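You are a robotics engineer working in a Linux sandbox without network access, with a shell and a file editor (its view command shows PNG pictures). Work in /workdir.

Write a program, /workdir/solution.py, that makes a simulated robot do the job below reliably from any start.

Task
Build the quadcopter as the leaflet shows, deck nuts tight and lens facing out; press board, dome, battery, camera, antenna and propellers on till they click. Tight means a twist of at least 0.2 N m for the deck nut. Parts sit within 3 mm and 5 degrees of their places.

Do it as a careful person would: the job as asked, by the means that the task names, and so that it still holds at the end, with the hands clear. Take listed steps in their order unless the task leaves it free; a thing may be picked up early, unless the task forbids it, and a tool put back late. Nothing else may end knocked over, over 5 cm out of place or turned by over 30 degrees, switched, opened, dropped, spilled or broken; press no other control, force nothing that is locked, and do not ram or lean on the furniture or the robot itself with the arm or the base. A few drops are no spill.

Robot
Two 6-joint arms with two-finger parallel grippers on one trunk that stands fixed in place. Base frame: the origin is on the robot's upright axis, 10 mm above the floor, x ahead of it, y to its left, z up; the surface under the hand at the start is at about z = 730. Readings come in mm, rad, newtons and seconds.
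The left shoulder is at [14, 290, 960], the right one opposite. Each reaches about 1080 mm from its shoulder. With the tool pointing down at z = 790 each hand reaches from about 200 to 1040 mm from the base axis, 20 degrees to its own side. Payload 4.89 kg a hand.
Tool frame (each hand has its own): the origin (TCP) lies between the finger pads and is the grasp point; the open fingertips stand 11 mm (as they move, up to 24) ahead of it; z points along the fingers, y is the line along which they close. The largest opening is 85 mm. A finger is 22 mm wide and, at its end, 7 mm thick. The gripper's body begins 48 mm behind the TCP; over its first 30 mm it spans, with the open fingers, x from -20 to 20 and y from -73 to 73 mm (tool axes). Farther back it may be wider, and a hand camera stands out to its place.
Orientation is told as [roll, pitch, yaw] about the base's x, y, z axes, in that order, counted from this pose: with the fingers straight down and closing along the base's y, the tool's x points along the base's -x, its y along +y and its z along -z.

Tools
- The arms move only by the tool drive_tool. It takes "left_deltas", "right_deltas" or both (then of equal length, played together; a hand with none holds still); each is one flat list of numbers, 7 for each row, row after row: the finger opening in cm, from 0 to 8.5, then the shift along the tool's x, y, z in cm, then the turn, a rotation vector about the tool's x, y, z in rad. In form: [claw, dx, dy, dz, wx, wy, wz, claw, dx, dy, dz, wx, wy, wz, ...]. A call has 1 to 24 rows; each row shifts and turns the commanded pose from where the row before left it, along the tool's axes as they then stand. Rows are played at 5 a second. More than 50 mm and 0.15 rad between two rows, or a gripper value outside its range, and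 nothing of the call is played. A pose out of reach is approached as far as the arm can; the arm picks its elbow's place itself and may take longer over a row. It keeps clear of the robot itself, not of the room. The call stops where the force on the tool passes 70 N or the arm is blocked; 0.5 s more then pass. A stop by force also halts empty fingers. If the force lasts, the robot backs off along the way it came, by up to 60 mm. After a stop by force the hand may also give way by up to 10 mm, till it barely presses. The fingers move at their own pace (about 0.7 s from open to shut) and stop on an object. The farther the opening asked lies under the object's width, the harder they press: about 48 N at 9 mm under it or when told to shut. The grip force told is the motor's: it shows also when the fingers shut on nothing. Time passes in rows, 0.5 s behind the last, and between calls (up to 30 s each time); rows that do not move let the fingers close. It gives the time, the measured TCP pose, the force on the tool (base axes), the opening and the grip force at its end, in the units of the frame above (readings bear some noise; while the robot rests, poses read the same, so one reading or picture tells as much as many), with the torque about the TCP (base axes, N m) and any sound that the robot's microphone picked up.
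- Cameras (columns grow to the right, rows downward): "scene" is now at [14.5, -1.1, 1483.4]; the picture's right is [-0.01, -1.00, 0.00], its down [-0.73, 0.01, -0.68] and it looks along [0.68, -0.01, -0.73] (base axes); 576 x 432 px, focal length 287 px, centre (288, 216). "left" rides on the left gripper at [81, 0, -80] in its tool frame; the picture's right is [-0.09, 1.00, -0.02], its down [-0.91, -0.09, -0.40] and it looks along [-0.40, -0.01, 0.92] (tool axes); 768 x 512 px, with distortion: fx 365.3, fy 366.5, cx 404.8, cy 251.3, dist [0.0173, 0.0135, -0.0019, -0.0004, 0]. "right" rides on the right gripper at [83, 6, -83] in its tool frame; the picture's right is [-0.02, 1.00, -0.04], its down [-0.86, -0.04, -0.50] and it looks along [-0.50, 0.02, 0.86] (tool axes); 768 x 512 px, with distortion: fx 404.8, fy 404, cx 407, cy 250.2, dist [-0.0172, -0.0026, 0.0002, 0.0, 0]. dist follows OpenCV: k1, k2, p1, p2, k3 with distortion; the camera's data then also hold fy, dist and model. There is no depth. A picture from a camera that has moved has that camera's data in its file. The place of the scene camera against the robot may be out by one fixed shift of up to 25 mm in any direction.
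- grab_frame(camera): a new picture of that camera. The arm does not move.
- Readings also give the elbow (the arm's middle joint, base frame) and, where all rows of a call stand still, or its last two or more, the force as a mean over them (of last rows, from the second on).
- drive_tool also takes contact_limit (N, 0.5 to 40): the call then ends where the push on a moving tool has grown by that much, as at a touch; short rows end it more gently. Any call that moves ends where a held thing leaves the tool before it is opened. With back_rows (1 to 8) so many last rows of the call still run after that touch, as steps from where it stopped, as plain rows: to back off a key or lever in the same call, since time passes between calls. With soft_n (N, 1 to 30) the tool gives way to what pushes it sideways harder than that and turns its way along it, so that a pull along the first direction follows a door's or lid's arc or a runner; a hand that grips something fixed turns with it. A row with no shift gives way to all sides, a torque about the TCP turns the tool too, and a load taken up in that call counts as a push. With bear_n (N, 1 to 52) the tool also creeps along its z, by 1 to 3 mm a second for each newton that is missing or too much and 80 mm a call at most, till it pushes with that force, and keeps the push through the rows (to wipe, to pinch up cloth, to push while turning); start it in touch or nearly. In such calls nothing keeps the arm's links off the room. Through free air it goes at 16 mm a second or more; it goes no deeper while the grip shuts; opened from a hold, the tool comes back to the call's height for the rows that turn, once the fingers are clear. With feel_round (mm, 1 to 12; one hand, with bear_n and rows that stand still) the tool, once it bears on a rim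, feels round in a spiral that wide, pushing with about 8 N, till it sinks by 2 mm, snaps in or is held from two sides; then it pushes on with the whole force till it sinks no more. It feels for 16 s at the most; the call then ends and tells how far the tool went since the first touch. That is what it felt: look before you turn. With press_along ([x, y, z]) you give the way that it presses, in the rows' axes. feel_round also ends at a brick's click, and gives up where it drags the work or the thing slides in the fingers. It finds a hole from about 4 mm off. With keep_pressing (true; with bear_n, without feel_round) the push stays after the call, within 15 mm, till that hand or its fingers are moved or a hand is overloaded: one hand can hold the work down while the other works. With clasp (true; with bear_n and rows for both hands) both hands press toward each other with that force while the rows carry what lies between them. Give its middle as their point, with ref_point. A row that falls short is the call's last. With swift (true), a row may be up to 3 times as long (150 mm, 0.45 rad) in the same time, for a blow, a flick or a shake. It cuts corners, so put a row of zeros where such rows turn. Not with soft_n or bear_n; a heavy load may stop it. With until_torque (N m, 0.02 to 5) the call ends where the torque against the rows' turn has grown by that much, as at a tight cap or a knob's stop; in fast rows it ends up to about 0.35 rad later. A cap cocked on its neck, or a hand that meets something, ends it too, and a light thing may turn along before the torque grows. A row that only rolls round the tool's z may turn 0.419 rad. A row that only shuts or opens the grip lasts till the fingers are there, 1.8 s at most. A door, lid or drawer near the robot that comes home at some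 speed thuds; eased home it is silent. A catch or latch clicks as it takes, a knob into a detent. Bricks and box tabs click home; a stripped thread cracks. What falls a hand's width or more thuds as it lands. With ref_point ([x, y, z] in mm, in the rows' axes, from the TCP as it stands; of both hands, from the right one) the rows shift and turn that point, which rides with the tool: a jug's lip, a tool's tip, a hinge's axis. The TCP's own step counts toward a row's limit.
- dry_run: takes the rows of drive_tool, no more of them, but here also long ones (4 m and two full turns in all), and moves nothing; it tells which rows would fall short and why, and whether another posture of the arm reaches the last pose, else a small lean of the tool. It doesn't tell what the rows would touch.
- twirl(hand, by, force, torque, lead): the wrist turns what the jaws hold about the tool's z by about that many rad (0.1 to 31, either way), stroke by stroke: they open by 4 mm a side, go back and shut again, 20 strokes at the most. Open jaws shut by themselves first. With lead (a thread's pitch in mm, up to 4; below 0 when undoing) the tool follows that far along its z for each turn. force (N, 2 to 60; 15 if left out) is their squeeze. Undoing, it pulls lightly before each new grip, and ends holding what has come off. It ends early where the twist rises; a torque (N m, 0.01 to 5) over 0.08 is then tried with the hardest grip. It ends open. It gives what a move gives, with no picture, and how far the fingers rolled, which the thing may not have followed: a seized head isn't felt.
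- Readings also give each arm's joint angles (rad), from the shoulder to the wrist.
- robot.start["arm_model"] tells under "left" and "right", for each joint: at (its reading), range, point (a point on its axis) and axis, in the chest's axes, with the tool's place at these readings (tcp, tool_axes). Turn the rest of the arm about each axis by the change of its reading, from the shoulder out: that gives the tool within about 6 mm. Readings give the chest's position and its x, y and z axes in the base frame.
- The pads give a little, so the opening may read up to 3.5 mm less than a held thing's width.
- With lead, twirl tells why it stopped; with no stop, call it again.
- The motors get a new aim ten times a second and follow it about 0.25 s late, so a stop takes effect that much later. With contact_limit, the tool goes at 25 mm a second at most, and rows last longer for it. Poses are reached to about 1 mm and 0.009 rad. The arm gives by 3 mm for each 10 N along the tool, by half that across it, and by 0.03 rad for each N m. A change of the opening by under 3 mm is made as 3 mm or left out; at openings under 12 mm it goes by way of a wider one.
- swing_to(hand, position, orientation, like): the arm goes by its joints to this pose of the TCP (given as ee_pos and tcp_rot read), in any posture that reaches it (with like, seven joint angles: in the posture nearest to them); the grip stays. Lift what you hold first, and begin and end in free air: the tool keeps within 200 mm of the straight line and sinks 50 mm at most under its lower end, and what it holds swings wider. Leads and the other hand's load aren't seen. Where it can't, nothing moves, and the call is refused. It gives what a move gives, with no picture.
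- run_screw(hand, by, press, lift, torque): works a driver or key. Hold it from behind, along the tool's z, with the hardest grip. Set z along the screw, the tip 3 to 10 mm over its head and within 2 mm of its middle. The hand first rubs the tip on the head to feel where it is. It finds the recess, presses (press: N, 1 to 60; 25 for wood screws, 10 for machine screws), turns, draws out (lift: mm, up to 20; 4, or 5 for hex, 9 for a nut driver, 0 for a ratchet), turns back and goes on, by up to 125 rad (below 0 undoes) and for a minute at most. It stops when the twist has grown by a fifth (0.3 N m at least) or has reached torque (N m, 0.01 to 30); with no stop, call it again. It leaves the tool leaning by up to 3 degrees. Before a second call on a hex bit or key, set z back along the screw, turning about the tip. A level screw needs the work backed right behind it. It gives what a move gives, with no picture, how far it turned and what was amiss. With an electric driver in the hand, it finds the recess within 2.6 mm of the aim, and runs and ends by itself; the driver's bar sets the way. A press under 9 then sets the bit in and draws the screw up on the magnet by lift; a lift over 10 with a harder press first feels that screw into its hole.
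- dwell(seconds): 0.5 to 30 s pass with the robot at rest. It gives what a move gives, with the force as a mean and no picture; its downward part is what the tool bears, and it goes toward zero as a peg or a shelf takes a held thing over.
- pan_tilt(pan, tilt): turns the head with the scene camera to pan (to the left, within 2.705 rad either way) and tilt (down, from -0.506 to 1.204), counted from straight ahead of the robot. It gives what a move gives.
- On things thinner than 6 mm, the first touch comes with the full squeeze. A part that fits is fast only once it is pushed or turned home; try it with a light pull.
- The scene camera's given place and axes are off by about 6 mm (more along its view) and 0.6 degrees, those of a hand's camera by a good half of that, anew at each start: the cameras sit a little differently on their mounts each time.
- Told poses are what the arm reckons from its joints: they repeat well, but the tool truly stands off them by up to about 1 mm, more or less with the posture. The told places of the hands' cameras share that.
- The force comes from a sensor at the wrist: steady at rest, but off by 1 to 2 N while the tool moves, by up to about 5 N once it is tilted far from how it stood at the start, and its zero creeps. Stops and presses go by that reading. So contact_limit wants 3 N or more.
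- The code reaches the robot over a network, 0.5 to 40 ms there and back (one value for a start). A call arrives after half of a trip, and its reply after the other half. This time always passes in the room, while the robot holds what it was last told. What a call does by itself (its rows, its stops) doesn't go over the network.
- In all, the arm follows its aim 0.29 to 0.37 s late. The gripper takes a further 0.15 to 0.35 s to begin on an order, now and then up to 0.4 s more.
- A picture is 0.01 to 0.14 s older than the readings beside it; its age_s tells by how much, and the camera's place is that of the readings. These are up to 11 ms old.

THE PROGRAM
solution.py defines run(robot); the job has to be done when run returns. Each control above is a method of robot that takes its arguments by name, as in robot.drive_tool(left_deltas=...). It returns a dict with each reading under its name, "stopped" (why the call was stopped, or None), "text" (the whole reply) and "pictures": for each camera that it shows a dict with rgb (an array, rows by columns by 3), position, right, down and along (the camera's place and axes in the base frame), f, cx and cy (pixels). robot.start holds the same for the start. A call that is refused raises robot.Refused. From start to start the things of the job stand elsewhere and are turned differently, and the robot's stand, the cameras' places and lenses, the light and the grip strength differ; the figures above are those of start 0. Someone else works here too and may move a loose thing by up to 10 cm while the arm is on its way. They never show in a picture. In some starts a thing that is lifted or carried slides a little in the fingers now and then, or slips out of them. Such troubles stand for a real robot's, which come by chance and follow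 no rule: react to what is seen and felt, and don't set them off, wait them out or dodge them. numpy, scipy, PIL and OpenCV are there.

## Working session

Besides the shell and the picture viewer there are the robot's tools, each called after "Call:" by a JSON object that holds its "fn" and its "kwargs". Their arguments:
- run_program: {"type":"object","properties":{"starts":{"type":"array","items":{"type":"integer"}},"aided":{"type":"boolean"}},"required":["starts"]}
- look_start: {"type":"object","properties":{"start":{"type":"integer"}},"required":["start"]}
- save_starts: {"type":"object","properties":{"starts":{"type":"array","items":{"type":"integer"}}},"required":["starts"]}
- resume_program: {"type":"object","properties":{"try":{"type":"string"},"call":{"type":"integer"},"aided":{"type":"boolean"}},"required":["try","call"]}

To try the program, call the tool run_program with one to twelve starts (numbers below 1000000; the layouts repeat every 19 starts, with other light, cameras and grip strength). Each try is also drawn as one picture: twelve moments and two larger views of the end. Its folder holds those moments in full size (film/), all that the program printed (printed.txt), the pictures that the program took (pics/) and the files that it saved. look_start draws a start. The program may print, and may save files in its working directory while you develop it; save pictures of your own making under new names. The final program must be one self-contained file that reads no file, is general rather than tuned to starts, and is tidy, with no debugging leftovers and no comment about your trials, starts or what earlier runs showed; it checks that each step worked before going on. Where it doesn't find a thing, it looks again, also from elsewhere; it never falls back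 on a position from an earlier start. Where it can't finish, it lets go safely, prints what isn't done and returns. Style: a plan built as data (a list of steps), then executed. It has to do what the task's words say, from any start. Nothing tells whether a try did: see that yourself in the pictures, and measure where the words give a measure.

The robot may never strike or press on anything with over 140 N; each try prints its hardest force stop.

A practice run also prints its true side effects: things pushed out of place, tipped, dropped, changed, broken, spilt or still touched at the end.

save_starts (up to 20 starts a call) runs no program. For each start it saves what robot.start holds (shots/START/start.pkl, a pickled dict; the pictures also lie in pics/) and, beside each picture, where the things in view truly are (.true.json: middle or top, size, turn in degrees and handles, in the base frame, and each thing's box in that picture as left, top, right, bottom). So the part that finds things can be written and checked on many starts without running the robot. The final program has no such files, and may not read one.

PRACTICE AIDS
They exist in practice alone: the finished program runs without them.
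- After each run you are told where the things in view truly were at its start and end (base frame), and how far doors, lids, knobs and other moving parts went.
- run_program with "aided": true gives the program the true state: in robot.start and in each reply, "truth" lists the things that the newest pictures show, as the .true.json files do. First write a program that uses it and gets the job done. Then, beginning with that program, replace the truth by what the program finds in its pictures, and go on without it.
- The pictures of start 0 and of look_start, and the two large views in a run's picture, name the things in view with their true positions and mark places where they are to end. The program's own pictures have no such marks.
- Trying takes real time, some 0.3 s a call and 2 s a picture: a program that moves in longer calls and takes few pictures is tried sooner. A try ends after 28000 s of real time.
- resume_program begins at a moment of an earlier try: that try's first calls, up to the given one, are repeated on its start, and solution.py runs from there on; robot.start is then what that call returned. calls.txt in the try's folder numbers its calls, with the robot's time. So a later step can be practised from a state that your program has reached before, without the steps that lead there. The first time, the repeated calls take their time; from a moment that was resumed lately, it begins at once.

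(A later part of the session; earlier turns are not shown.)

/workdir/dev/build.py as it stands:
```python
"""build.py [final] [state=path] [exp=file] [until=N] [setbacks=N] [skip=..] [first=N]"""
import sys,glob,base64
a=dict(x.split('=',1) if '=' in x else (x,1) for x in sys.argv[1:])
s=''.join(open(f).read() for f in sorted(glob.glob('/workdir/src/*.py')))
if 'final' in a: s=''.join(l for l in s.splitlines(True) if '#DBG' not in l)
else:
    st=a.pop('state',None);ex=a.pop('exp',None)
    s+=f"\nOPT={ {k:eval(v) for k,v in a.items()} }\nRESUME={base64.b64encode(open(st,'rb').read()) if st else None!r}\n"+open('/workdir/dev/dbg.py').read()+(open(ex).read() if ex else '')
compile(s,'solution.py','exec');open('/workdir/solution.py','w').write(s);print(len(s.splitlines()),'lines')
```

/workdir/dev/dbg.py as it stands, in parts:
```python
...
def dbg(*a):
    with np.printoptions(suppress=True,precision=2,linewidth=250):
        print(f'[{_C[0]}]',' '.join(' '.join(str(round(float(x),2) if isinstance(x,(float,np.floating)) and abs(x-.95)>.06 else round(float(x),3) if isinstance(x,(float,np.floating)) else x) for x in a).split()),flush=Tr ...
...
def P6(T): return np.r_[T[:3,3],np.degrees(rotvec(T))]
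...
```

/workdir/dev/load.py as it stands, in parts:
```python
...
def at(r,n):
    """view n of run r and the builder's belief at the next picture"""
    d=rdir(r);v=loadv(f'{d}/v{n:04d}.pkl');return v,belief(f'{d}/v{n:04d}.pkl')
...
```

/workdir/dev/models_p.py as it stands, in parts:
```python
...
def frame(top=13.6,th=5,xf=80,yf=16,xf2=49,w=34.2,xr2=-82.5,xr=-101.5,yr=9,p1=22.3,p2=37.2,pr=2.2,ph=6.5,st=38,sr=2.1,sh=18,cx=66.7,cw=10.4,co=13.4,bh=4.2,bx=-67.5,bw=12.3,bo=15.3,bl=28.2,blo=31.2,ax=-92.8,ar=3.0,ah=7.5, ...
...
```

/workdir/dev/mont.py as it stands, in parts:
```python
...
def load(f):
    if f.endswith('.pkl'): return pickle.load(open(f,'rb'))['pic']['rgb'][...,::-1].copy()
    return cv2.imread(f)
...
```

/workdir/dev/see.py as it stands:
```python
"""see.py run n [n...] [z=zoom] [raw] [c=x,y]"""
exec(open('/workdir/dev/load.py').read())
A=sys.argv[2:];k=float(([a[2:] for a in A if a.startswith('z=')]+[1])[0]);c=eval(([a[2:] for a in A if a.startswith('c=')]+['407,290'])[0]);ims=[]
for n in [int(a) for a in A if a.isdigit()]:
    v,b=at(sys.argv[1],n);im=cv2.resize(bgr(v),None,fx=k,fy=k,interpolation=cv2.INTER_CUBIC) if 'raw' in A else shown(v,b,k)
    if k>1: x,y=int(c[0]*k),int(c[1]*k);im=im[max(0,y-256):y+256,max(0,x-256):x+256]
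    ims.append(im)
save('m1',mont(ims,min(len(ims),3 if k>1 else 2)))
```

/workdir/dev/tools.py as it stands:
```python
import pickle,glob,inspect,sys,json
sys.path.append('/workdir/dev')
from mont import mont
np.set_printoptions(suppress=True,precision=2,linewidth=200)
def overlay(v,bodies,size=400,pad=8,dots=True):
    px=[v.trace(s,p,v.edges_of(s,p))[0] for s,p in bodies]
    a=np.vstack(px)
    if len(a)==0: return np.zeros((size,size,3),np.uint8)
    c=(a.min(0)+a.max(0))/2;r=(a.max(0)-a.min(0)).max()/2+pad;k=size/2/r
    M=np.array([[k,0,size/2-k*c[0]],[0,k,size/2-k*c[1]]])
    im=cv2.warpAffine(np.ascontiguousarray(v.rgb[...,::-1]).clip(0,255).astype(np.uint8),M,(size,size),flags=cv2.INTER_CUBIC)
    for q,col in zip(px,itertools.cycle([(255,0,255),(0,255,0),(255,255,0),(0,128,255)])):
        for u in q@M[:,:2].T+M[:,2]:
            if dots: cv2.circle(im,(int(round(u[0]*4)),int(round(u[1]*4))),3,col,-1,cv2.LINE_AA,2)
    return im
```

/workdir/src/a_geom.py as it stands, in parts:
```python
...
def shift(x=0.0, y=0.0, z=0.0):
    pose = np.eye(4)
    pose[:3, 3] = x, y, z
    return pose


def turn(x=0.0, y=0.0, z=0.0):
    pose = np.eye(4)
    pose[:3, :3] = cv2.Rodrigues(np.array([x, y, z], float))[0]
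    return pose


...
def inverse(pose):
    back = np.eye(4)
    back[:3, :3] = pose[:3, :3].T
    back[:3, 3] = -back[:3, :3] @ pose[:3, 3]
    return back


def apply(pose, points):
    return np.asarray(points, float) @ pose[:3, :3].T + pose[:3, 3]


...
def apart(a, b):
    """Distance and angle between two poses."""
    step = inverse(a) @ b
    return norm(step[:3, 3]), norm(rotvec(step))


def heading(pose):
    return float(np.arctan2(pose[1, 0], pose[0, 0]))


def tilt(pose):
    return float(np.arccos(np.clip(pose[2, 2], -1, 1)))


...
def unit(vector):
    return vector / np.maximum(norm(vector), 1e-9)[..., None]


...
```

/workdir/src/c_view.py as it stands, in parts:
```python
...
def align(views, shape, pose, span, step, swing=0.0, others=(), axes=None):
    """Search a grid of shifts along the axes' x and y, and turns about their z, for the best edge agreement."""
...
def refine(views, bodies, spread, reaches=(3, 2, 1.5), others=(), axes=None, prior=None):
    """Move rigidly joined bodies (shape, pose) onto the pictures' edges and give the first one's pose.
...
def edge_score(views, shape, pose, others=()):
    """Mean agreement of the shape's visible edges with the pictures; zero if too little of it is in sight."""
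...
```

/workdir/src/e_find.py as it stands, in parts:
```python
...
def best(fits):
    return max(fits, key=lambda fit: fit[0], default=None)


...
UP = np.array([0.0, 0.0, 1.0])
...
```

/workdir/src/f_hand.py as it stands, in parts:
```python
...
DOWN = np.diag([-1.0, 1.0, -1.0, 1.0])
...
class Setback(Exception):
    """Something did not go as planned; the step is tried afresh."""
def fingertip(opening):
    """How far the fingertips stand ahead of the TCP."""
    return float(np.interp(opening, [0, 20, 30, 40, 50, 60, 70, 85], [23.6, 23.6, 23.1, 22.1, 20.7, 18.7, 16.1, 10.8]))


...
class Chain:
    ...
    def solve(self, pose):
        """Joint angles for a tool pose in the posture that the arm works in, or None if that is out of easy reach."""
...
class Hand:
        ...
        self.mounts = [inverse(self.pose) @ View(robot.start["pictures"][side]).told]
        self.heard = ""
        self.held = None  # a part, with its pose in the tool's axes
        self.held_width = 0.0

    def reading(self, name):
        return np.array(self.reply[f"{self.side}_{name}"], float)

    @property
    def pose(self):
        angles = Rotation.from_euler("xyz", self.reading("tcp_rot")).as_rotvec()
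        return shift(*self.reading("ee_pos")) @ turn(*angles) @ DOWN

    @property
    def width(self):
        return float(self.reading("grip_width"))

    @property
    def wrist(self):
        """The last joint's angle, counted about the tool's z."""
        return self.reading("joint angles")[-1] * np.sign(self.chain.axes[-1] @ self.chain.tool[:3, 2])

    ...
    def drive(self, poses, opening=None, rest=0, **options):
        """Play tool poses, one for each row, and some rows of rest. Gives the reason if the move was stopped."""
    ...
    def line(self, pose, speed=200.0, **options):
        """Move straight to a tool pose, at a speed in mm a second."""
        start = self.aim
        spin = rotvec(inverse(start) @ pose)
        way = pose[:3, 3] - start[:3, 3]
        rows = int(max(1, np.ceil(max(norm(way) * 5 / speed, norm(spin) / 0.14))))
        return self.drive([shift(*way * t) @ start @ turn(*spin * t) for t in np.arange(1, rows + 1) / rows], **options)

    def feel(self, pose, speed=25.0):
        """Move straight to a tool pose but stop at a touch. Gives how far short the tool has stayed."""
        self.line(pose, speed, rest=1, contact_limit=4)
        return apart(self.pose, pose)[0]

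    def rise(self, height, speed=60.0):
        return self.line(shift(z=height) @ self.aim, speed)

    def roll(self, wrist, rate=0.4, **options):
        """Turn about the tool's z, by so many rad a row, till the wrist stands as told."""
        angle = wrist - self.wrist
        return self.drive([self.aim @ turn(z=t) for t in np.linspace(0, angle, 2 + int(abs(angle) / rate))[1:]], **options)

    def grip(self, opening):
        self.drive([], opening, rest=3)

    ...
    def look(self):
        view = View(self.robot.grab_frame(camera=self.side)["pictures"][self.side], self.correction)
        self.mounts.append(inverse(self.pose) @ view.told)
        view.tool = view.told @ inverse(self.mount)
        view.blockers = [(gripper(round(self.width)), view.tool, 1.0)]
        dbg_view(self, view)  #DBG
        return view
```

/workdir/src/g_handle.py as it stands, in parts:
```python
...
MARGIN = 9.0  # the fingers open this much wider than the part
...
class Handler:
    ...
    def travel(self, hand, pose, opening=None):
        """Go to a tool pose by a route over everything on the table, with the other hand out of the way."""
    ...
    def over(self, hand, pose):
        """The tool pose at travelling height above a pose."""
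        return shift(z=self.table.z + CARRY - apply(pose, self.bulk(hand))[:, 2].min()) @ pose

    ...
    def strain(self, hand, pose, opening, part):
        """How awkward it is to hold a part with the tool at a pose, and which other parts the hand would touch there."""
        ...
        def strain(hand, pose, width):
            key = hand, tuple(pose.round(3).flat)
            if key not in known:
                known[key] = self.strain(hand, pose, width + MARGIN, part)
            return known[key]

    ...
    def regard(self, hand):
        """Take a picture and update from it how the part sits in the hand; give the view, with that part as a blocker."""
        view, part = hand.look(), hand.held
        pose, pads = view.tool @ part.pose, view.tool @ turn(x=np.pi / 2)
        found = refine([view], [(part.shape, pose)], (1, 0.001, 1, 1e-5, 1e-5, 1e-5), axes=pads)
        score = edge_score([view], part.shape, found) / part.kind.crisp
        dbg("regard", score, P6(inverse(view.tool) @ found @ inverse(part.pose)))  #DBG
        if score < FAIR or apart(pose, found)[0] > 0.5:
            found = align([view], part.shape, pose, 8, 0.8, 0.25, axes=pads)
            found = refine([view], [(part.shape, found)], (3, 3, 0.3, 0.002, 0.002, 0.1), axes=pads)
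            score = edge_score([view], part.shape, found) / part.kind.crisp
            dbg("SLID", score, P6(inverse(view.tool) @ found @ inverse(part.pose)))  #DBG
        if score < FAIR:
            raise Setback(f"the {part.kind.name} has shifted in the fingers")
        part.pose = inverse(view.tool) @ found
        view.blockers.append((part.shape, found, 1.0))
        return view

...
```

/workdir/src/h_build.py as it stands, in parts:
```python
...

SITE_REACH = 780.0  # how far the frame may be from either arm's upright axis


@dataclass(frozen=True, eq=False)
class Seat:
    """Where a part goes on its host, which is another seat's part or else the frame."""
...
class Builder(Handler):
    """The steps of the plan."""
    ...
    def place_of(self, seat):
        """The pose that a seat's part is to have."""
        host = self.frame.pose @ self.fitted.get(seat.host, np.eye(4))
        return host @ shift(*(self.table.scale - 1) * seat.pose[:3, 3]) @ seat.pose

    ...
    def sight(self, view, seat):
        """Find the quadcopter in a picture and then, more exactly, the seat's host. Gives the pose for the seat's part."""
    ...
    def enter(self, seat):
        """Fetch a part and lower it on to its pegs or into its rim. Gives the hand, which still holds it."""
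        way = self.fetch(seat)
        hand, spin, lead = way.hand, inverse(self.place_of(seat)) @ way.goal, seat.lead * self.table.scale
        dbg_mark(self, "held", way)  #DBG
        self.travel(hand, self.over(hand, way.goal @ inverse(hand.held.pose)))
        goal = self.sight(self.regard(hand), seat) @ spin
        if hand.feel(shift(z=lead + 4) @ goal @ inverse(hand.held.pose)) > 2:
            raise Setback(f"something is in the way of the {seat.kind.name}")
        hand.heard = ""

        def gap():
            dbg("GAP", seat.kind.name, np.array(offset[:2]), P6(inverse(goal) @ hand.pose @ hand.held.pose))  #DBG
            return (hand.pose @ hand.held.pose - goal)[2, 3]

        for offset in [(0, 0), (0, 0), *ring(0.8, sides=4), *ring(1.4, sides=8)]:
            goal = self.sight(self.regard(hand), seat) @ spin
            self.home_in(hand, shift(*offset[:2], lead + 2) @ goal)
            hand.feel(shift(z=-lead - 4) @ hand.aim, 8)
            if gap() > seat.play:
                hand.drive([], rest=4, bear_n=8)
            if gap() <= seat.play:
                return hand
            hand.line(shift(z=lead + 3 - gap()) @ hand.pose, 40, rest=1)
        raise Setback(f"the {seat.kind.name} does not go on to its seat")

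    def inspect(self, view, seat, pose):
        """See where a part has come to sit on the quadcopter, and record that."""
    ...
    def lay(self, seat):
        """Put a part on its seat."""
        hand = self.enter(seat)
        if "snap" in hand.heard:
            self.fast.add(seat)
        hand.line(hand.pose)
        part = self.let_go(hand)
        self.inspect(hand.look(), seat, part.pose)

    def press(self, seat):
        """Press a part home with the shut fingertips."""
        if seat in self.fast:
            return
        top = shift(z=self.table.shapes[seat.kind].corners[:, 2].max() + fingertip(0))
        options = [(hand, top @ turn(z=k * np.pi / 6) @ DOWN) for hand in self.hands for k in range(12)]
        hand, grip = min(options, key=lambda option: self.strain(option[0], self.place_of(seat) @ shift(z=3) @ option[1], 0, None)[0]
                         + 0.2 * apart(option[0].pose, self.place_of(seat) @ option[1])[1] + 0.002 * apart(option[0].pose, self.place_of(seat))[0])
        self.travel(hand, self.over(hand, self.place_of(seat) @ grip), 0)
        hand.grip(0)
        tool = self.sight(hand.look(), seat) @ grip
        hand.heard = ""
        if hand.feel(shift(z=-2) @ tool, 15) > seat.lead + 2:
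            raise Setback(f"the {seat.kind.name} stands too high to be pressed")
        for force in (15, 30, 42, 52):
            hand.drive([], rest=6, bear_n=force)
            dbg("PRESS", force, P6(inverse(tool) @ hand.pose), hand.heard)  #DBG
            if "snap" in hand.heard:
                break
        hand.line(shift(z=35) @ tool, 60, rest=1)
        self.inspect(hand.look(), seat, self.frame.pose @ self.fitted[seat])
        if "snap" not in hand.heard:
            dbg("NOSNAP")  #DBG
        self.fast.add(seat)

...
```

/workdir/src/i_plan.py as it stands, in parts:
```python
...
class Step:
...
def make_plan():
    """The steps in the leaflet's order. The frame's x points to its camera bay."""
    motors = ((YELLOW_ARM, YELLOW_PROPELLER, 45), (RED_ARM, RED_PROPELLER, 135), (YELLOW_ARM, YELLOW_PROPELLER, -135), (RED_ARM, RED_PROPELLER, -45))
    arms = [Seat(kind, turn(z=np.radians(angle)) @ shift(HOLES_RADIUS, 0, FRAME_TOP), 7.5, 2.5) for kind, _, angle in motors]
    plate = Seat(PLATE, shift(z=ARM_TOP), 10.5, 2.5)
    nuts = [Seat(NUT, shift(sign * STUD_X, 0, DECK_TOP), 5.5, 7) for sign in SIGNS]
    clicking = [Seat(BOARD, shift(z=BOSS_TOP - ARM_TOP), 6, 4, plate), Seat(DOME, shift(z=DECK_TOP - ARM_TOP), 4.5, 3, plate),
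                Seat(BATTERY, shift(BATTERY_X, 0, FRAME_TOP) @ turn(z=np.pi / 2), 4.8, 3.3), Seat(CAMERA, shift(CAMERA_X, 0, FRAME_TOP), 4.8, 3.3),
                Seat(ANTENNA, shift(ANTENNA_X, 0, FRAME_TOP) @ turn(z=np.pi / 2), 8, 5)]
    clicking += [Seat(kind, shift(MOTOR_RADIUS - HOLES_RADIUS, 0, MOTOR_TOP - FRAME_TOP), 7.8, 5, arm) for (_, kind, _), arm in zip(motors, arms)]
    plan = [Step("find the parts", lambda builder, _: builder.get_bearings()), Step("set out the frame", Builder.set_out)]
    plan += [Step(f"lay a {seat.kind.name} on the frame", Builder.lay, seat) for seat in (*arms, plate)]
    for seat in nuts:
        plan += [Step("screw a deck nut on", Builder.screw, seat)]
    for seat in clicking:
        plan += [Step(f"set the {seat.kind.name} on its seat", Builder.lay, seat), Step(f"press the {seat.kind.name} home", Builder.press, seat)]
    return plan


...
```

```bash
cd /workdir && python - <<'E'
s=open('src/f_hand.py').read()
s=s.replace('''    def grip(self, opening):''','''    def bearing(self, force):
        """Options for bearing down. The push leans toward the shoulder, since the arm gives outward under it."""
        inward = unit((self.chain.points[0] - self.aim[:3, 3]) * [1, 1, 0])
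        return {"bear_n": force, "press_along": [float(x) for x in unit(0.13 * inward - UP) @ self.aim[:3, :3]]}

    def bear(self, force, rows=4):
        self.drive([], rest=rows, **self.bearing(force))

    def ease(self):
        """End a push."""
        self.line(self.pose, rest=1)

    def grip(self, opening):''')
open('src/f_hand.py','w').write(s)
s=open('src/h_build.py').read()
s=s.replace("hand.drive([], rest=4, bear_n=8)","hand.bear(8)").replace("hand.line(hand.pose)\n","hand.ease()\n")
a=s.index("    def press(")
s=s[:a]+'''    def approach(self, seat, height, opening):
        """Bring the handiest hand over a fitted part. Gives it, and its pose in the part's axes with the TCP at that height."""
        place = self.place_of(seat)

        def cost(option):
            distance, angle = apart(option[0].pose, place @ option[1])
            return self.strain(option[0], place @ shift(z=3) @ option[1], opening, None)[0] + 0.004 * distance + 0.2 * angle

        hand, grip = min(itertools.product(self.hands, [shift(z=height) @ turn(z=k * np.pi / 6) @ DOWN for k in range(12)]), key=cost)
        self.travel(hand, self.over(hand, place @ grip), opening)
        return hand, grip

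    def press(self, seat):
        """Press a part home with the shut fingertips."""
        if seat in self.fast:
            return
        hand, grip = self.approach(seat, self.table.shapes[seat.kind].corners[:, 2].max() + fingertip(0), 0)
        hand.grip(0)
        tool = self.sight(hand.look(), seat) @ grip
        hand.heard = ""
        if hand.feel(shift(z=-2) @ tool, 15) > seat.lead + 2:
            raise Setback(f"the {seat.kind.name} stands too high to be pressed")
        dbg("TOUCH", P6(inverse(tool) @ hand.pose))  #DBG
        for force in (12, 22, 32, 42, 52):
            hand.bear(force, 5)
            dbg("PRESS", force, P6(inverse(tool) @ hand.pose), hand.force, hand.heard)  #DBG
            if "snap" in hand.heard:
                break
        hand.ease()
        hand.line(shift(z=35) @ tool, 60, rest=1)
        self.inspect(hand.look(), seat, self.frame.pose @ self.fitted[seat])
        if "snap" not in hand.heard:
            dbg("NOSNAP")  #DBG
        self.fast.add(seat)

    def tighten(self, seat):
        """Run a nut down its stud stroke by stroke and make it tight, bearing on it so that the frame does not turn along."""
        width = 20 * self.table.scale
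        hand, grip = self.approach(seat, 7.5 * self.table.scale + fingertip(width), width + MARGIN)
        seated, twists = False, [0.0]
        for _ in range(14):
            hand.roll(-STROKE)
            hand.feel(shift(*(self.sight(hand.look(), seat) @ grip)[:3, 3]) @ turn(z=heading(hand.aim @ DOWN)) @ DOWN)
            zero = hand.twist
            hand.grip(0)
            if abs(hand.width + 1 - width) > 2.5:
                raise Setback("the deck nut is not between the fingers")
            zero = (zero + hand.twist) / 2
            hand.bear(12, 3)
            seated = seated or hand.roll(STROKE, bear_n=12, until_torque=0.12)
            while seated and hand.wrist < STROKE - 0.2 and twists[-1] < 1.6 * TIGHT:
                hand.roll(hand.wrist + 0.2, 0.1, rest=1, bear_n=16)
                twists.append(hand.twist - zero)
            dbg("STROKE", hand.pose[2, 3], hand.wrist, np.array(twists))  #DBG
            hand.ease()
            hand.grip(width + MARGIN)
            if max(twists) > 1.25 * TIGHT:
                break
        else:
            raise Setback("the deck nut does not get tight")
        hand.rise(40)
        self.inspect(hand.look(), seat, self.frame.pose @ self.fitted[seat])
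        self.fast.add(seat)
'''
s=s.replace('''upright axis

''','''upright axis
TIGHT = 0.2  # N m
STROKE = 2.8  # the wrist turns a nut from minus to plus this angle

''',1)
open('src/h_build.py','w').write(s)
s=open('src/f_hand.py').read()
s=s.replace('''    @property
    def mount(self):''','''    @property
    def twist(self):
        return self.reading("torque")[2]

    @property
    def mount(self):''')
open('src/f_hand.py','w').write(s)
s=open('src/i_plan.py').read()
s=s.replace('''[Step("screw a deck nut on", Builder.screw, seat)]''','''[Step("set a deck nut on its stud", Builder.lay, seat), Step("tighten that nut", Builder.tighten, seat)]''')
open('src/i_plan.py','w').write(s)
E
python dev/build.py state=runs/016_start0/state0203.z setbacks=3
```

```text
1789 lines
```

Call:
{"fn": "resume_program", "kwargs": {"try": "016_start0", "call": 203}}

```text
start 0: the program ran to its end; ended at 1169 s after 533 calls; force stops 0; side effects: none; picture: runs/020_start0/film.png
truly, at the start (base frame, mm): quadcopter frame middle [844.0, -77.0, 746.0], turned 83.0 degrees; red motor arm middle [692.0, 376.0, 747.0], turned 64.0 degrees; yellow motor arm middle [676.0, 31.0, 747.0], turned -19.0 degrees; red motor arm middle [770.0, 58.0, 747.0], turned -91.0 degrees; yellow motor arm middle [547.0, 11.0, 747.0], turned 92.0 degrees; deck plate middle [676.0, -112.0, 738.0], turned -135.0 degrees; deck nut middle [885.0, 273.0, 737.0], turned -125.0 degrees; deck nut middle [650.0, 262.0, 737.0], turned 72.0 degrees; flight board middle [847.0, 103.0, 736.0], turned -124.0 degrees; clear dome middle [572.0, -195.0, 747.0], turned -22.0 degrees; flight battery middle [741.0, -334.0, 741.0], turned 108.0 degrees; flight camera middle [778.0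, -211.0, 741.0], turned -100.0 degrees; stub antenna middle [632.0, -422.0, 737.0], turned 111.0 degrees; red propeller middle [513.0, -283.0, 738.0], turned -89.0 degrees; yellow propeller middle [680.0, -250.0, 738.0], turned -25.0 degrees; red propeller middle [837.0, -304.0, 738.0], turned -93.0 degrees
truly, at the end (base frame, mm): quadcopter frame middle [626.0, -69.0, 746.0], turned 63.0 degrees; red motor arm middle [658.0, -138.0, 753.0], turned -70.0 degrees; yellow motor arm middle [570.0, -94.0, 753.0], turned -163.0 degrees; red motor arm middle [615.0, -8.0, 753.0], turned 107.0 degrees; yellow motor arm middle [700.0, -54.0, 753.0], turned 16.0 degrees; deck plate middle [636.0, -73.0, 759.0], turned -117.0 degrees; deck nut middle [602.0, -56.0, 763.0], turned -128.0 degrees; deck nut middle [669.0, -91.0, 763.0], turned 19.0 degrees; clear dome middle [636.0, -73.0, 773.0], turned -15.0 degrees; flight battery middle [576.0, -43.0, 754.0], turned -117.0 degrees; flight camera middle [698.0, -106.0, 755.0], turned 63.0 degrees; stub antenna middle [631.0, -423.0, 747.0], turned -44.0 degrees; red propeller middle [513.0, -283.0, 738.0], turned -89.0 degrees; yellow propeller middle [680.0, -250.0, 738.0], turned -25.0 degrees; red propeller middle [837.0, -304.0, 738.0], turned -93.0 degrees; yellow propeller middle [743.0, -405.0, 738.0], turned -16.0 degrees
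set the antenna on its seat: something is in the way of the antenna
set the antenna on its seat: no antenna is to be seen
set the antenna on its seat: no antenna is to be seen
```

```bash
cd /workdir; dev/lg 020_start0 216 1950 150 | grep -v "^\[[0-9]*\] \. \|host\|regard\|follow frame\|MARK" | uniq
```

```text
[217] GAP deck nut [0 0] [ 0.54 0.46 4.78 0.09 -0.02 -0.08]
[221] INSPECT deck nut 1.05 [-0.01 0.03 5.08 -0.04 -0.03 0.09] -30.1
[221] ===== 8 tighten that nut cpu 3.97
[228] STROKE 786.8 2.79 [0.]
[236] STROKE 786.7 2.79 [0.]
[244] STROKE 786.7 2.79 [0.]
[252] STROKE 787.5 2.8 [0.]
[260] STROKE 786.6 2.8 [0.]
[268] STROKE 787.3 2.8 [0.]
[276] STROKE 787.0 2.8 [0.]
[294] STROKE 787.3 2.08 [0. 0.07 0.07 0.14 0.15 0.18 0.23 0.27 0.27 0.32 0.34]
[298] INSPECT deck nut 1.13 [-0. 0. 0.65 -0.02 -0.01 -0.19] -30.1
[298] ===== 9 set a deck nut on its stud cpu 9.95
[298] pick deck nut left 0.7 [885.57 272.99 730.24 0. -0. -0.44] grip [ 0. 0. 27.52 0. 0. 0. ]
[301] follow deck nut 1.22 [-0.23 0.01 -0. -0. -0. 1.62] True
[303] follow deck nut 1.0 [ 0.12 -0.05 0. 0. -0. -2.55] True
[306] follow deck nut 0.78 [ 0.45 0.37 -0. -0. 0. 2.68] True
[306] in hand [-0.19 0.17 -0.25 -0.15 -0.13 3.02]
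[314] GAP deck nut [0 0] [-0.3 -0.35 5.03 -0.25 0.28 -0.13]
[318] INSPECT deck nut 1.05 [ 0. -0. 4.88 0.01 -0.02 -0.02] -150.36
[318] ===== 10 tighten that nut cpu 12.94
[325] STROKE 786.4 2.79 [0.]
[333] STROKE 785.7 2.8 [0.]
[341] STROKE 787.2 2.79 [0.]
[349] STROKE 785.7 2.8 [0.]
[357] STROKE 787.0 2.79 [0.]
[365] STROKE 786.6 2.8 [0.]
[373] STROKE 786.9 2.79 [0.]
[383] STROKE 787.4 -0.93 [0. 0.09 0.43]
[387] INSPECT deck nut 1.14 [ 0. -0. -0.01 -0. 0.02 0.05] -150.36
[387] ===== 11 set the board on its seat cpu 18.67
[413] STOCK 9 of 9 [('board', 0.56, True)]
[413] pick board left 0.33 [843.81 98.93 730.24 0. 0. 46.94] grip [ 0. 0. 24.7 -0. -0. -90. ]
[415] follow board 0.82 [ 5.55 0.59 0. -0. -0. 7.87] True
[417] follow board 0.85 [ 0.17 -0.05 0. -0. -0. 1.19] True
[420] follow board 0.904 [ 0.75 0. -0. -0. 0. 0.54] True
[420] in hand [ 0.25 -0.21 -0.15 -0.01 -0.07 0.69]
[428] GAP board [0 0] [-0.2 -0.28 1.04 0.1 -0.07 -0.16]
[432] INSPECT board 1.16 [-0.03 0. 1. -0.03 -0.01 -0.64] -89.95
[432] ===== 12 press the board home cpu 30.59
[436] TOUCH [ 0.19 0.32 -0.9 -0. 0.11 0.14]
[437] PRESS 12 [ 0.33 0.14 -0.1 0.11 -0.17 0.19] [-0.5 -0.6 12.3] snap
[440] INSPECT board 1.22 [-0.01 -0. 0.17 -0.01 -0.01 -0.29] -90.16
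[440] ===== 13 set the dome on its seat cpu 32.04
[440] pick dome left 0.33 [ 572.31 -194.69 730.24 -0. 0. -3.41] grip [ 0. 0. 24.76 0. 0. -30. ]
[442] follow dome 1.1 [ 0.08 0.34 -0. 0. 0. -0.91] True
[444] follow dome 1.08 [ 0.01 -0.08 0. 0. 0. 1.67] True
[447] follow dome 0.56 [ 1.07 1.04 -0. -0. -0. -2.35] True
[447] in hand [ 1. 0.39 -0.06 -0.12 -0.21 -2.17]
[452] SLID 0.7 [ 2.13 -0.12 -3.21 -0.01 -1.01 -0. ]
[455] GAP dome [0 0] [ 0.42 -0.14 4.15 0.37 0.2 -0.03]
[456] GAP dome [0 0] [ 0.37 -0.5 3.45 0.21 0.03 -0.03]
[461] GAP dome [0 0] [-0.35 0.27 3.94 0.18 -0.02 -0.12]
[462] GAP dome [0 0] [-0.25 0.27 3.44 0.18 -0.02 -0.12]
[466] GAP dome [0.8 0. ] [ 0.86 -0.51 3.93 -0.23 -0.07 0.36]
[467] GAP dome [0.8 0. ] [ 0.61 -0.27 3.42 -0.41 -0.16 0.36]
[471] GAP dome [0. 0.8] [-0.11 0.74 3.84 0.11 0.21 -0.17]
[472] GAP dome [0. 0.8] [-0.31 0.59 2.63 -0.05 -0.35 -0.17]
[476] INSPECT dome 1.21 [-0.01 0.01 0.55 0.03 0.04 -0.83] -150.17
[476] ===== 14 press the dome home cpu 36.34
[476] ===== 15 set the battery on its seat cpu 36.34
[476] pick battery right 0.47 [ 741.09 -335. 730.24 -0. -0. 108.55] grip [ 0. 0. 26.58 -0. -0. -90. ]
[479] follow battery 1.19 [ 0.28 -0.59 -0. -0. -0. -0.21] True
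[481] follow battery 1.11 [-0.06 -0.18 0. 0. -0. -0.07] True
[484] follow battery 0.937 [-0.43 -0.54 -0. 0. -0. -0.04] True
[484] in hand [-0.24 0.14 -0.47 0.07 0.01 -0.27]
[492] GAP battery [0 0] [-0.12 0.13 4.98 0.18 0.13 0.18]
[493] GAP battery [0 0] [ 0.02 -0.19 4.78 0.35 0.02 0.18]
[498] GAP battery [0 0] [ 0.08 0.2 4.98 -0.33 0.18 -0.15]
[499] GAP battery [0 0] [ 0.03 0.38 4.78 -0.05 0.01 -0.26]
[505] GAP battery [0.8 0. ] [-0.59 0.3 4.68 -0.05 0.01 -0.1 ]
[506] GAP battery [0.8 0. ] [-0.74 0.31 4.58 0.07 0.13 0.3 ]
[510] GAP battery [0. 0.8] [-0.27 -0.16 4.68 0.07 0.13 0.02]
[511] GAP battery [0. 0.8] [-0.41 -0.25 4.38 0.07 0.53 -0.1 ]
[515] GAP battery [-0.8 0. ] [ 0.55 -0.78 1.28 -0.16 -0.16 0.03]
[519] INSPECT battery 1.09 [ 0.02 0.01 1.48 -0.02 0.01 -0.59] -179.49
[519] ===== 16 press the battery home cpu 41.46
[523] TOUCH [ 0.59 -1.31 -1.66 -0. 0.17 0.2 ]
[524] PRESS 12 [ 0.55 -1.18 -1.36 0.23 0.29 0.26] [ 0.5 0.2 11.2]
[525] PRESS 22 [ 0.63 -1.67 -1.06 0.29 0.4 0.15] [-1.4 0. 22. ]
[526] PRESS 32 [ 0.59 -1.53 -0.06 0.29 0.29 0.26] [-3.8 -2.2 31.7] snap
[529] INSPECT battery 1.05 [ 0.03 -0.01 0.46 -0.05 0.05 -0.46] -179.49
[529] ===== 17 set the camera on its seat cpu 43.27
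[529] pick camera right 0.24 [ 782.79 -212.49 730.24 -0. 0. 169.39] grip [ 0. 0. 30.46 0. 0. 0. ]
[531] follow camera 1.28 [ 1.08 0.09 -0. -0. 0. 0.13] True
[533] follow camera 1.3 [ 0.24 -0.04 0. 0. 0. -0.05] True
[536] follow camera 1.25 [ 0.53 0.31 -0. -0. -0. -0.2 ] True
[536] in hand [ 0.8 -0.04 0.03 -0.07 0.12 -0.04]
[544] GAP camera [0 0] [ 0.48 0.26 1.31 -0.3 -0.16 -0.01]
[548] INSPECT camera 0.61 [ 0.01 0.14 1.94 -0.03 -0.02 -1.68] 0.922
[548] ===== 18 press the camera home cpu 46.03
[552] TOUCH [ 0.31 0.67 -1.58 0. 0.4 -0.21]
[553] PRESS 12 [ 0.45 0.71 -1.28 -0.11 0.23 -0.21] [ 0.1 -1.5 12.3]
[554] PRESS 22 [ 0.67 0.48 -0.18 -0.29 0.23 -0.21] [-2.3 -1. 23.5] snap
[557] INSPECT camera 0.62 [ 0.01 0.07 0.49 -0.01 -0.04 -0.86] 0.922
[557] ===== 19 set the antenna on its seat cpu 47.81
[557] pick antenna right 0.03 [ 638.26 -437.8 738.45 -87.43 60.85 81.53] grip [ -20.42 -0. 27.63 85.55 0. -158.37]
[559] follow antenna 1.43 [ 0.02 0.01 -0.33 -0.85 -0. -0.06] True
[561] follow antenna 1.17 [ 0.01 0.18 -0.14 0.23 -0. 0.02] True
[564] follow antenna 0.84 [ 0.14 0.56 -2.05 0.45 0. 0.03] True
[564] in hand [ 0.39 0.47 -1.29 0.46 -0.11 -0.47]
[568] SETBACK set the antenna on its seat something is in the way of the antenna
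[602] STOCK 4 of 5 []
[628] STOCK 4 of 5 []
[654] STOCK 4 of 5 []
[654] SETBACK set the antenna on its seat no antenna is to be seen
[684] STOCK 4 of 5 []
[710] STOCK 4 of 5 []
[736] STOCK 4 of 5 []
[736] SETBACK set the antenna on its seat no antenna is to be seen
[736] END
```

```bash
cd /workdir && dev/lg 020_start0 447 476 150 | grep -v "host\|follow frame" | uniq;  dev/lg 020_start0 557 578 150; python dev/see.py 020 447 452 564 567 548 557 z=2
```

```text
[447] follow dome 0.56 [ 1.07 1.04 -0. -0. -0. -2.35] True
[447] in hand [ 1. 0.39 -0.06 -0.12 -0.21 -2.17]
[448] . l 759.6 [ 573. -194.2 774.8] F [0.4 0. 0.5] Tz 0.02 w 45.5 46.3
[448] MARK held
[449] . l 761.6 [632.7 -71.3 827.7] F [0. 0.1 0.6] Tz 0.04 w 45.5 46.0
[450] regard 0.61 [ 0.15 -0.01 -0. 0. 0. 0. ]
[451] . l 764.6 [632.7 -71.7 790.6] F [-0.1 0.3 1.2] Tz 0.04 w 48.0 47.9
[452] regard 0.79 [ 0.02 -0.62 -0. 0. 0. -0. ]
[452] SLID 0.7 [ 2.13 -0.12 -3.21 -0.01 -1.01 -0. ]
[453] . l 766.1 [634.9 -71.6 785.3] F [-0.6 0.4 0.9] Tz 0.02 w 48.0 48.1
[454] . l 767.2 [635.1 -72.8 785.3] F [-0.4 0.4 0.4] Tz 0.03 w 48.0 47.8
[455] . l 768.8 [635.1 -72.9 782.4] F [ 0.3 -0.1 1.9] Tz 0.02 w 48.0 48.3 the force on the tool changed by as much as was asked; the commanded pose no
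[455] GAP dome [0 0] [ 0.42 -0.14 4.15 0.37 0.2 -0.03]
[456] . l 770.4 [635. -73.2 781.7] F [0.9 0.9 8. ] Tz 0.03 w 48.0 48.0
[456] GAP dome [0 0] [ 0.37 -0.5 3.45 0.21 0.03 -0.03]
[457] . l 771.4 [634.2 -72.9 785.1] F [-0.3 0. 0.1] Tz 0.02 w 48.0 48.0
[458] regard 0.63 [-0.11 -0.06 0. -0. -0. -0. ]
[459] . l 773.0 [634.6 -72.8 784. ] F [0.2 0.1 0.2] Tz 0.02 w 48.0 47.6
[460] . l 774.0 [635.1 -73.2 783.8] F [-1.3 2.7 0.3] Tz 0.02 w 48.0 47.7
[461] . l 775.4 [635.2 -73.4 782.2] F [-0.7 0.1 1.9] Tz 0.03 w 48.0 47.1 the force on the tool changed by as much as was asked; the commanded pose now
[461] GAP dome [0 0] [-0.35 0.27 3.94 0.18 -0.02 -0.12]
[462] . l 777.1 [635.3 -73.4 781.7] F [-1.8 1.4 7.3] Tz 0.02 w 48.0 48.1
[462] GAP dome [0 0] [-0.25 0.27 3.44 0.18 -0.02 -0.12]
[463] . l 778.1 [635.3 -73.1 784.6] F [ 0.1 -0.5 0.1] Tz 0.03 w 48.0 47.9
[464] regard 0.63 [-0.15 -0.06 0. -0. -0. -0. ]
[465] . l 779.5 [636.2 -74.1 784.6] F [-0.5 0.3 0.4] Tz 0.03 w 48.0 47.5
[466] . l 781.2 [636.6 -74.3 782.2] F [-0.6 -0.3 1.8] Tz 0.02 w 48.0 47.6 the force on the tool changed by as much as was asked; the commanded pose no
[466] GAP dome [0.8 0. ] [ 0.86 -0.51 3.93 -0.23 -0.07 0.36]
[467] . l 782.8 [636.3 -74. 781.7] F [ 0. -1.3 8.1] Tz 0.03 w 48.0 48.2
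[467] GAP dome [0.8 0. ] [ 0.61 -0.27 3.42 -0.41 -0.16 0.36]
[468] . l 783.8 [636.2 -74. 785.3] F [ 0.7 -0.3 -0.1] Tz 0.01 w 48.0 48.2
[469] regard 0.65 [-0.03 0.01 0. -0. -0. -0. ]
[470] . l 785.2 [637.1 -74. 784.5] F [0. 0.1 0.6] Tz 0.02 w 48.0 48.5
[471] . l 786.7 [637.1 -74.3 782.1] F [0.2 0. 1.9] Tz 0.03 w 48.0 47.8 the force on the tool changed by as much as was asked; the commanded pose now l
[471] GAP dome [0. 0.8] [-0.11 0.74 3.84 0.11 0.21 -0.17]
[472] . l 788.3 [636.7 -74.4 780.9] F [-0.9 1.8 6.9] Tz 0.07 w 48.0 48.5 {'heard': 'snap'}
[472] GAP dome [0. 0.8] [-0.31 0.59 2.63 -0.05 -0.35 -0.17]
[473] . l 789.3 [637. -73.4 781.3] F [-0.2 -0.5 1.9] Tz -0.02 w 48.0 47.4
[474] . l 791.1 [636.6 -73.4 780.8] F [-0.4 -0.1 0.7] Tz 0.04 w 54.3 0.0
[475] . l 792.5 [636.4 -73.2 821. ] F [ 0. -0.2 -0.2] Tz 0.03 w 54.3 0.0
[476] INSPECT dome 1.21 [-0.01 0.01 0.55 0.03 0.04 -0.83] -150.17
[476] ===== 14 press the dome home cpu 36.34
[476] ===== 15 set the battery on its seat cpu 36.34
[476] pick battery right 0.47 [ 741.09 -335. 730.24 -0. -0. 108.55] grip [ 0. 0. 26.58 -0. -0. -90. ]
[557] follow frame 0.88 [ 0.1 -0.01 0. -0. -0. 0.01] True
[557] host [-0.18 -0.01 0. 0. -0. -0.23] 0.21
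[557] INSPECT camera 0.62 [ 0.01 0.07 0.49 -0.01 -0.04 -0.86] 0.922
[557] ===== 19 set the antenna on its seat cpu 47.81
[557] pick antenna right 0.03 [ 638.26 -437.8 738.45 -87.43 60.85 81.53] grip [ -20.42 -0. 27.63 85.55 0. -158.37]
[558] . r 914.9 [ 627.7 -410.6 829.9] F [ 0.4 -0.9 1.6] Tz -0.01 w 20.9 0.0
[559] follow antenna 1.43 [ 0.02 0.01 -0.33 -0.85 -0. -0.06] True
[560] . r 918.0 [ 628.4 -411.7 775.9] F [ 0.4 -1.6 1.7] Tz 0.02 w 20.9 0.1
[561] follow antenna 1.17 [ 0.01 0.18 -0.14 0.23 -0. 0.02] True
[562] . r 919.8 [ 628.4 -411.8 757.1] F [ 0.2 -0.8 1.5] Tz 0.01 w 20.9 0.1
[563] . r 921.6 [ 628.4 -411.8 757.1] F [ 0.3 -1.2 1.5] Tz 0.02 w 13.2 47.6
[564] follow antenna 0.84 [ 0.14 0.56 -2.05 0.45 0. 0.03] True
[564] in hand [ 0.39 0.47 -1.29 0.46 -0.11 -0.47]
[565] . r 922.7 [ 628.5 -412.1 777.1] F [ 0.2 -1.3 0.8] Tz 0.03 w 13.2 48.2
[566] . r 926.7 [ 648.1 -436.6 831.9] F [ 1.7 -0.7 -1.5] Tz 0.12 w 13.2 47.9
[567] regard 0.71 [ 0. 0.1 -0. -0. -0. -0. ]
[568] . r 930.4 [ 645.2 -436.7 761.9] F [ 1.8 -0.9 -0.9] Tz 0.09 w 13.2 48.0
[568] SETBACK set the antenna on its seat something is in the way of the antenna
[569] . r 931.4 [ 645.2 -436.7 762. ] F [ 1.8 -0.8 -0.9] Tz 0.11 w 13.2 48.0
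[570] . r 933.2 [ 646. -436.5 831.1] F [ 1.6 -1.2 -1.6] Tz 0.06 w 13.2 47.5
[571] . r 934.3 [ 646.1 -436.5 830.9] F [ 1.7 -1. -1.8] Tz 0.08 w 13.2 48.5
[572] . r 938.1 [ 646.2 -437.1 783.3] F [ 1.6 -1. -1.1] Tz 0.07 w 13.2 47.8
[573] . r 940.9 [ 646.2 -437.3 756.2] F [ 1.7 -1.2 -0.8] Tz 0.04 w 13.2 47.9 the force on the tool changed by as much as was asked; the commanded pose
[574] . r 942.7 [ 646.2 -437.3 756.3] F [ 1.7 -1.1 -0.7] Tz 0.06 w 22.4 0.0
[575] . r 944.1 [ 646.5 -437. 795.9] F [ 1.5 -0.9 -1.6] Tz 0.06 w 22.4 0.1
[576] . l 945.1 [ 329. 558.9 1020.4] F [0. 0.6 0.3] Tz 0.03 w 54.3 0.0
[577] . l 946.0 [ 329. 558.9 1020.4] F [0. 0.5 0.2] Tz 0.03 w 54.3 0.0
[578] . r 949.1 [ 480.6 -499.9 1030.2] F [ 0. -0.5 -0.2] Tz 0.02 w 85.1 0.1
```

View /workdir/v/m1.png

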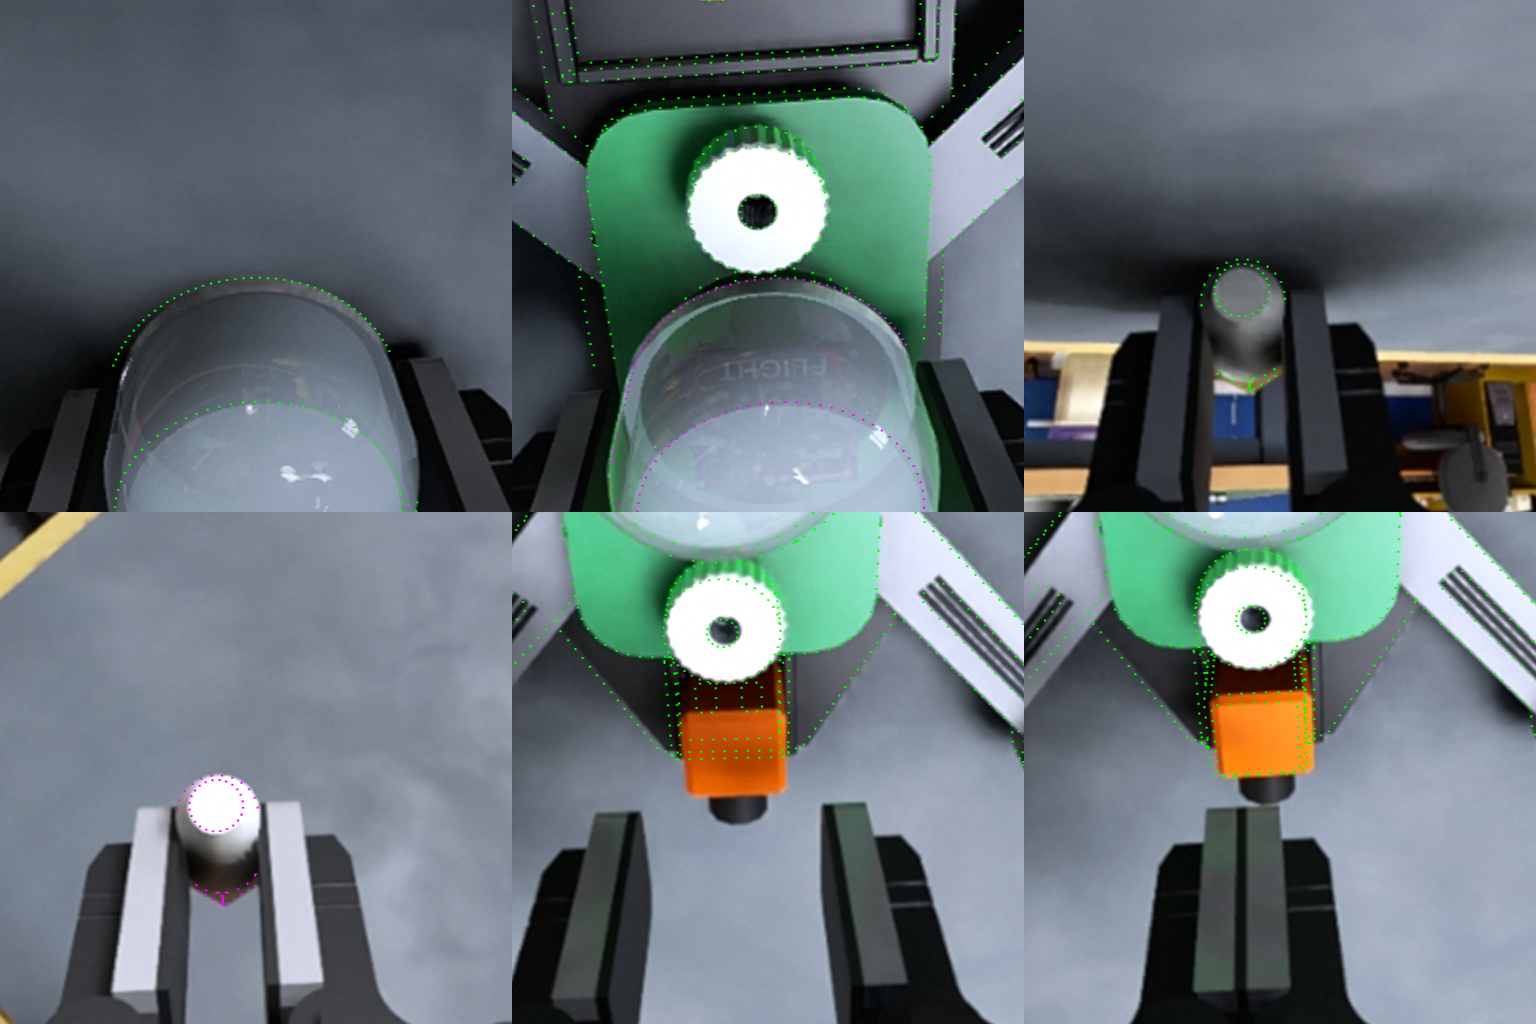

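```bash
cd /workdir && cat > /tmp/a.py <<'E'
exec(open('/workdir/dev/load.py').read())
np.set_printoptions(suppress=True,precision=2)
for n in (559,561,564,567):
    v,b=at('020',n);print(n,P6(v.tool@DOWN))
h=b.hands[0];print(P6(v.tool@h.held.pose),np.degrees(tilt(v.tool@h.held.pose)),h.chain.solve(v.tool))
print(apply(v.tool@h.held.pose,[0,0,0]))
E
python /tmp/a.py; sed -n 565,569p runs/020*/calls.txt
```

```text
559 [ 627.6  -410.37  830.2   -22.96  -32.33  -66.84]
561 [ 628.15 -411.77  776.22  -22.87  -32.36  -66.33]
564 [ 628.22 -411.88  757.13  -22.89  -32.35  -66.34]
567 [ 647.8  -437.04  831.77   22.11   53.59  -40.66]
[ 632.74 -422.77  802.8     0.11    0.34  135.03] 0.27976592053163224 [-0.39  0.89  1.16  1.1   1.25  0.22]
[ 632.74 -422.77  802.8 ]
565 922.7 s drive_tool
566 926.7 s drive_tool
567 926.7 s grab_frame
568 930.4 s drive_tool
569 931.4 s dwell
```

```bash
cd /workdir && python - <<'E'
s=open('src/f_hand.py').read()
s=s.replace('''Gives how far short the tool has stayed."""
        self.line(pose, speed, rest=1, contact_limit=4)
        return apart(self.pose, pose)[0]''','''Gives how far short that has left the tool."""
        for _ in range(2):
            if self.line(pose, speed, rest=1, contact_limit=4):
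                return apart(self.pose, pose)[0]
            if apart(self.aim, pose)[0] < 1:
                break
        return 0.0''')
open('src/f_hand.py','w').write(s)
s=open('src/g_handle.py').read()
s=s.replace('''            found = align([view], part.shape, pose, 8, 0.8, 0.25, axes=pads)
            found = refine([view], [(part.shape, found)], (3, 3, 0.3, 0.002, 0.002, 0.1), axes=pads)
            score = edge_score([view], part.shape, found) / part.kind.crisp
''','''            slid = align([view], part.shape, pose, 8, 0.8, 0.25, axes=pads)
            slid = refine([view], [(part.shape, slid)], (1, 2, 0.3, 0.002, 0.002, 0.1), axes=pads, prior=pose)
            dbg("slid?", edge_score([view], part.shape, slid) / part.kind.crisp, P6(inverse(view.tool) @ slid @ inverse(part.pose)))  #DBG
            score, found = best([(score, found), (edge_score([view], part.shape, slid) / part.kind.crisp - 0.03, slid)])
''')
open('src/g_handle.py','w').write(s)
s=open('src/h_build.py').read()
s=s.replace('''            return (hand.pose @ hand.held.pose - goal)[2, 3]
''','''            return 0.0 if "snap" in hand.heard else (hand.pose @ hand.held.pose - goal)[2, 3]
''')
open('src/h_build.py','w').write(s)
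E
python dev/build.py state=runs/016_start0/state0203.z setbacks=2 first=19
```

```text
1794 lines
```

Call:
{"fn": "resume_program", "kwargs": {"try": "016_start0", "call": 203}}

```text
start 0: the program ran to its end; ended at 542 s after 134 calls; force stops 0; side effects: none; picture: runs/021_start0/film.png
truly, at the start (base frame, mm): quadcopter frame middle [844.0, -77.0, 746.0], turned 83.0 degrees; red motor arm middle [692.0, 376.0, 747.0], turned 64.0 degrees; yellow motor arm middle [676.0, 31.0, 747.0], turned -19.0 degrees; red motor arm middle [770.0, 58.0, 747.0], turned -91.0 degrees; yellow motor arm middle [547.0, 11.0, 747.0], turned 92.0 degrees; deck plate middle [676.0, -112.0, 738.0], turned -135.0 degrees; deck nut middle [885.0, 273.0, 737.0], turned -125.0 degrees; deck nut middle [650.0, 262.0, 737.0], turned 72.0 degrees; flight board middle [847.0, 103.0, 736.0], turned -124.0 degrees; clear dome middle [572.0, -195.0, 747.0], turned -22.0 degrees; flight battery middle [741.0, -334.0, 741.0], turned 108.0 degrees; flight camera middle [778.0, -211.0, 741.0], turned -100.0 degrees; stub antenna middle [632.0, -422.0, 737.0], turned 111.0 degrees; red propeller middle [513.0, -283.0, 738.0], turned -89.0 degrees; yellow propeller middle [680.0, -250.0, 738.0], turned -25.0 degrees; red propeller middle [837.0, -304.0, 738.0], turned -93.0 degrees
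truly, at the end (base frame, mm): quadcopter frame middle [624.0, -76.0, 746.0], turned 68.0 degrees; red motor arm middle [659.0, -143.0, 753.0], turned -70.0 degrees; yellow motor arm middle [571.0, -107.0, 753.0], turned -157.0 degrees; red motor arm middle [607.0, -17.0, 753.0], turned 114.0 degrees; yellow motor arm middle [698.0, -54.0, 753.0], turned 21.0 degrees; deck plate middle [634.0, -80.0, 759.0], turned -112.0 degrees; deck nut middle [650.0, 262.0, 737.0], turned 72.0 degrees; flight board middle [847.0, 103.0, 736.0], turned -124.0 degrees; clear dome middle [572.0, -195.0, 747.0], turned -22.0 degrees; flight battery middle [741.0, -334.0, 741.0], turned 108.0 degrees; flight camera middle [778.0, -211.0, 741.0], turned -100.0 degrees; stub antenna middle [548.0, -45.0, 762.0], turned 112.0 degrees; red propeller middle [673.0, -180.0, 775.0], turned -70.0 degrees; yellow propeller middle [734.0, -40.0, 775.0], turned 21.0 degrees; red propeller middle [591.0, 19.0, 775.0], turned -67.0 degrees; yellow propeller middle [535.0, -122.0, 775.0], turned 21.0 degrees
```

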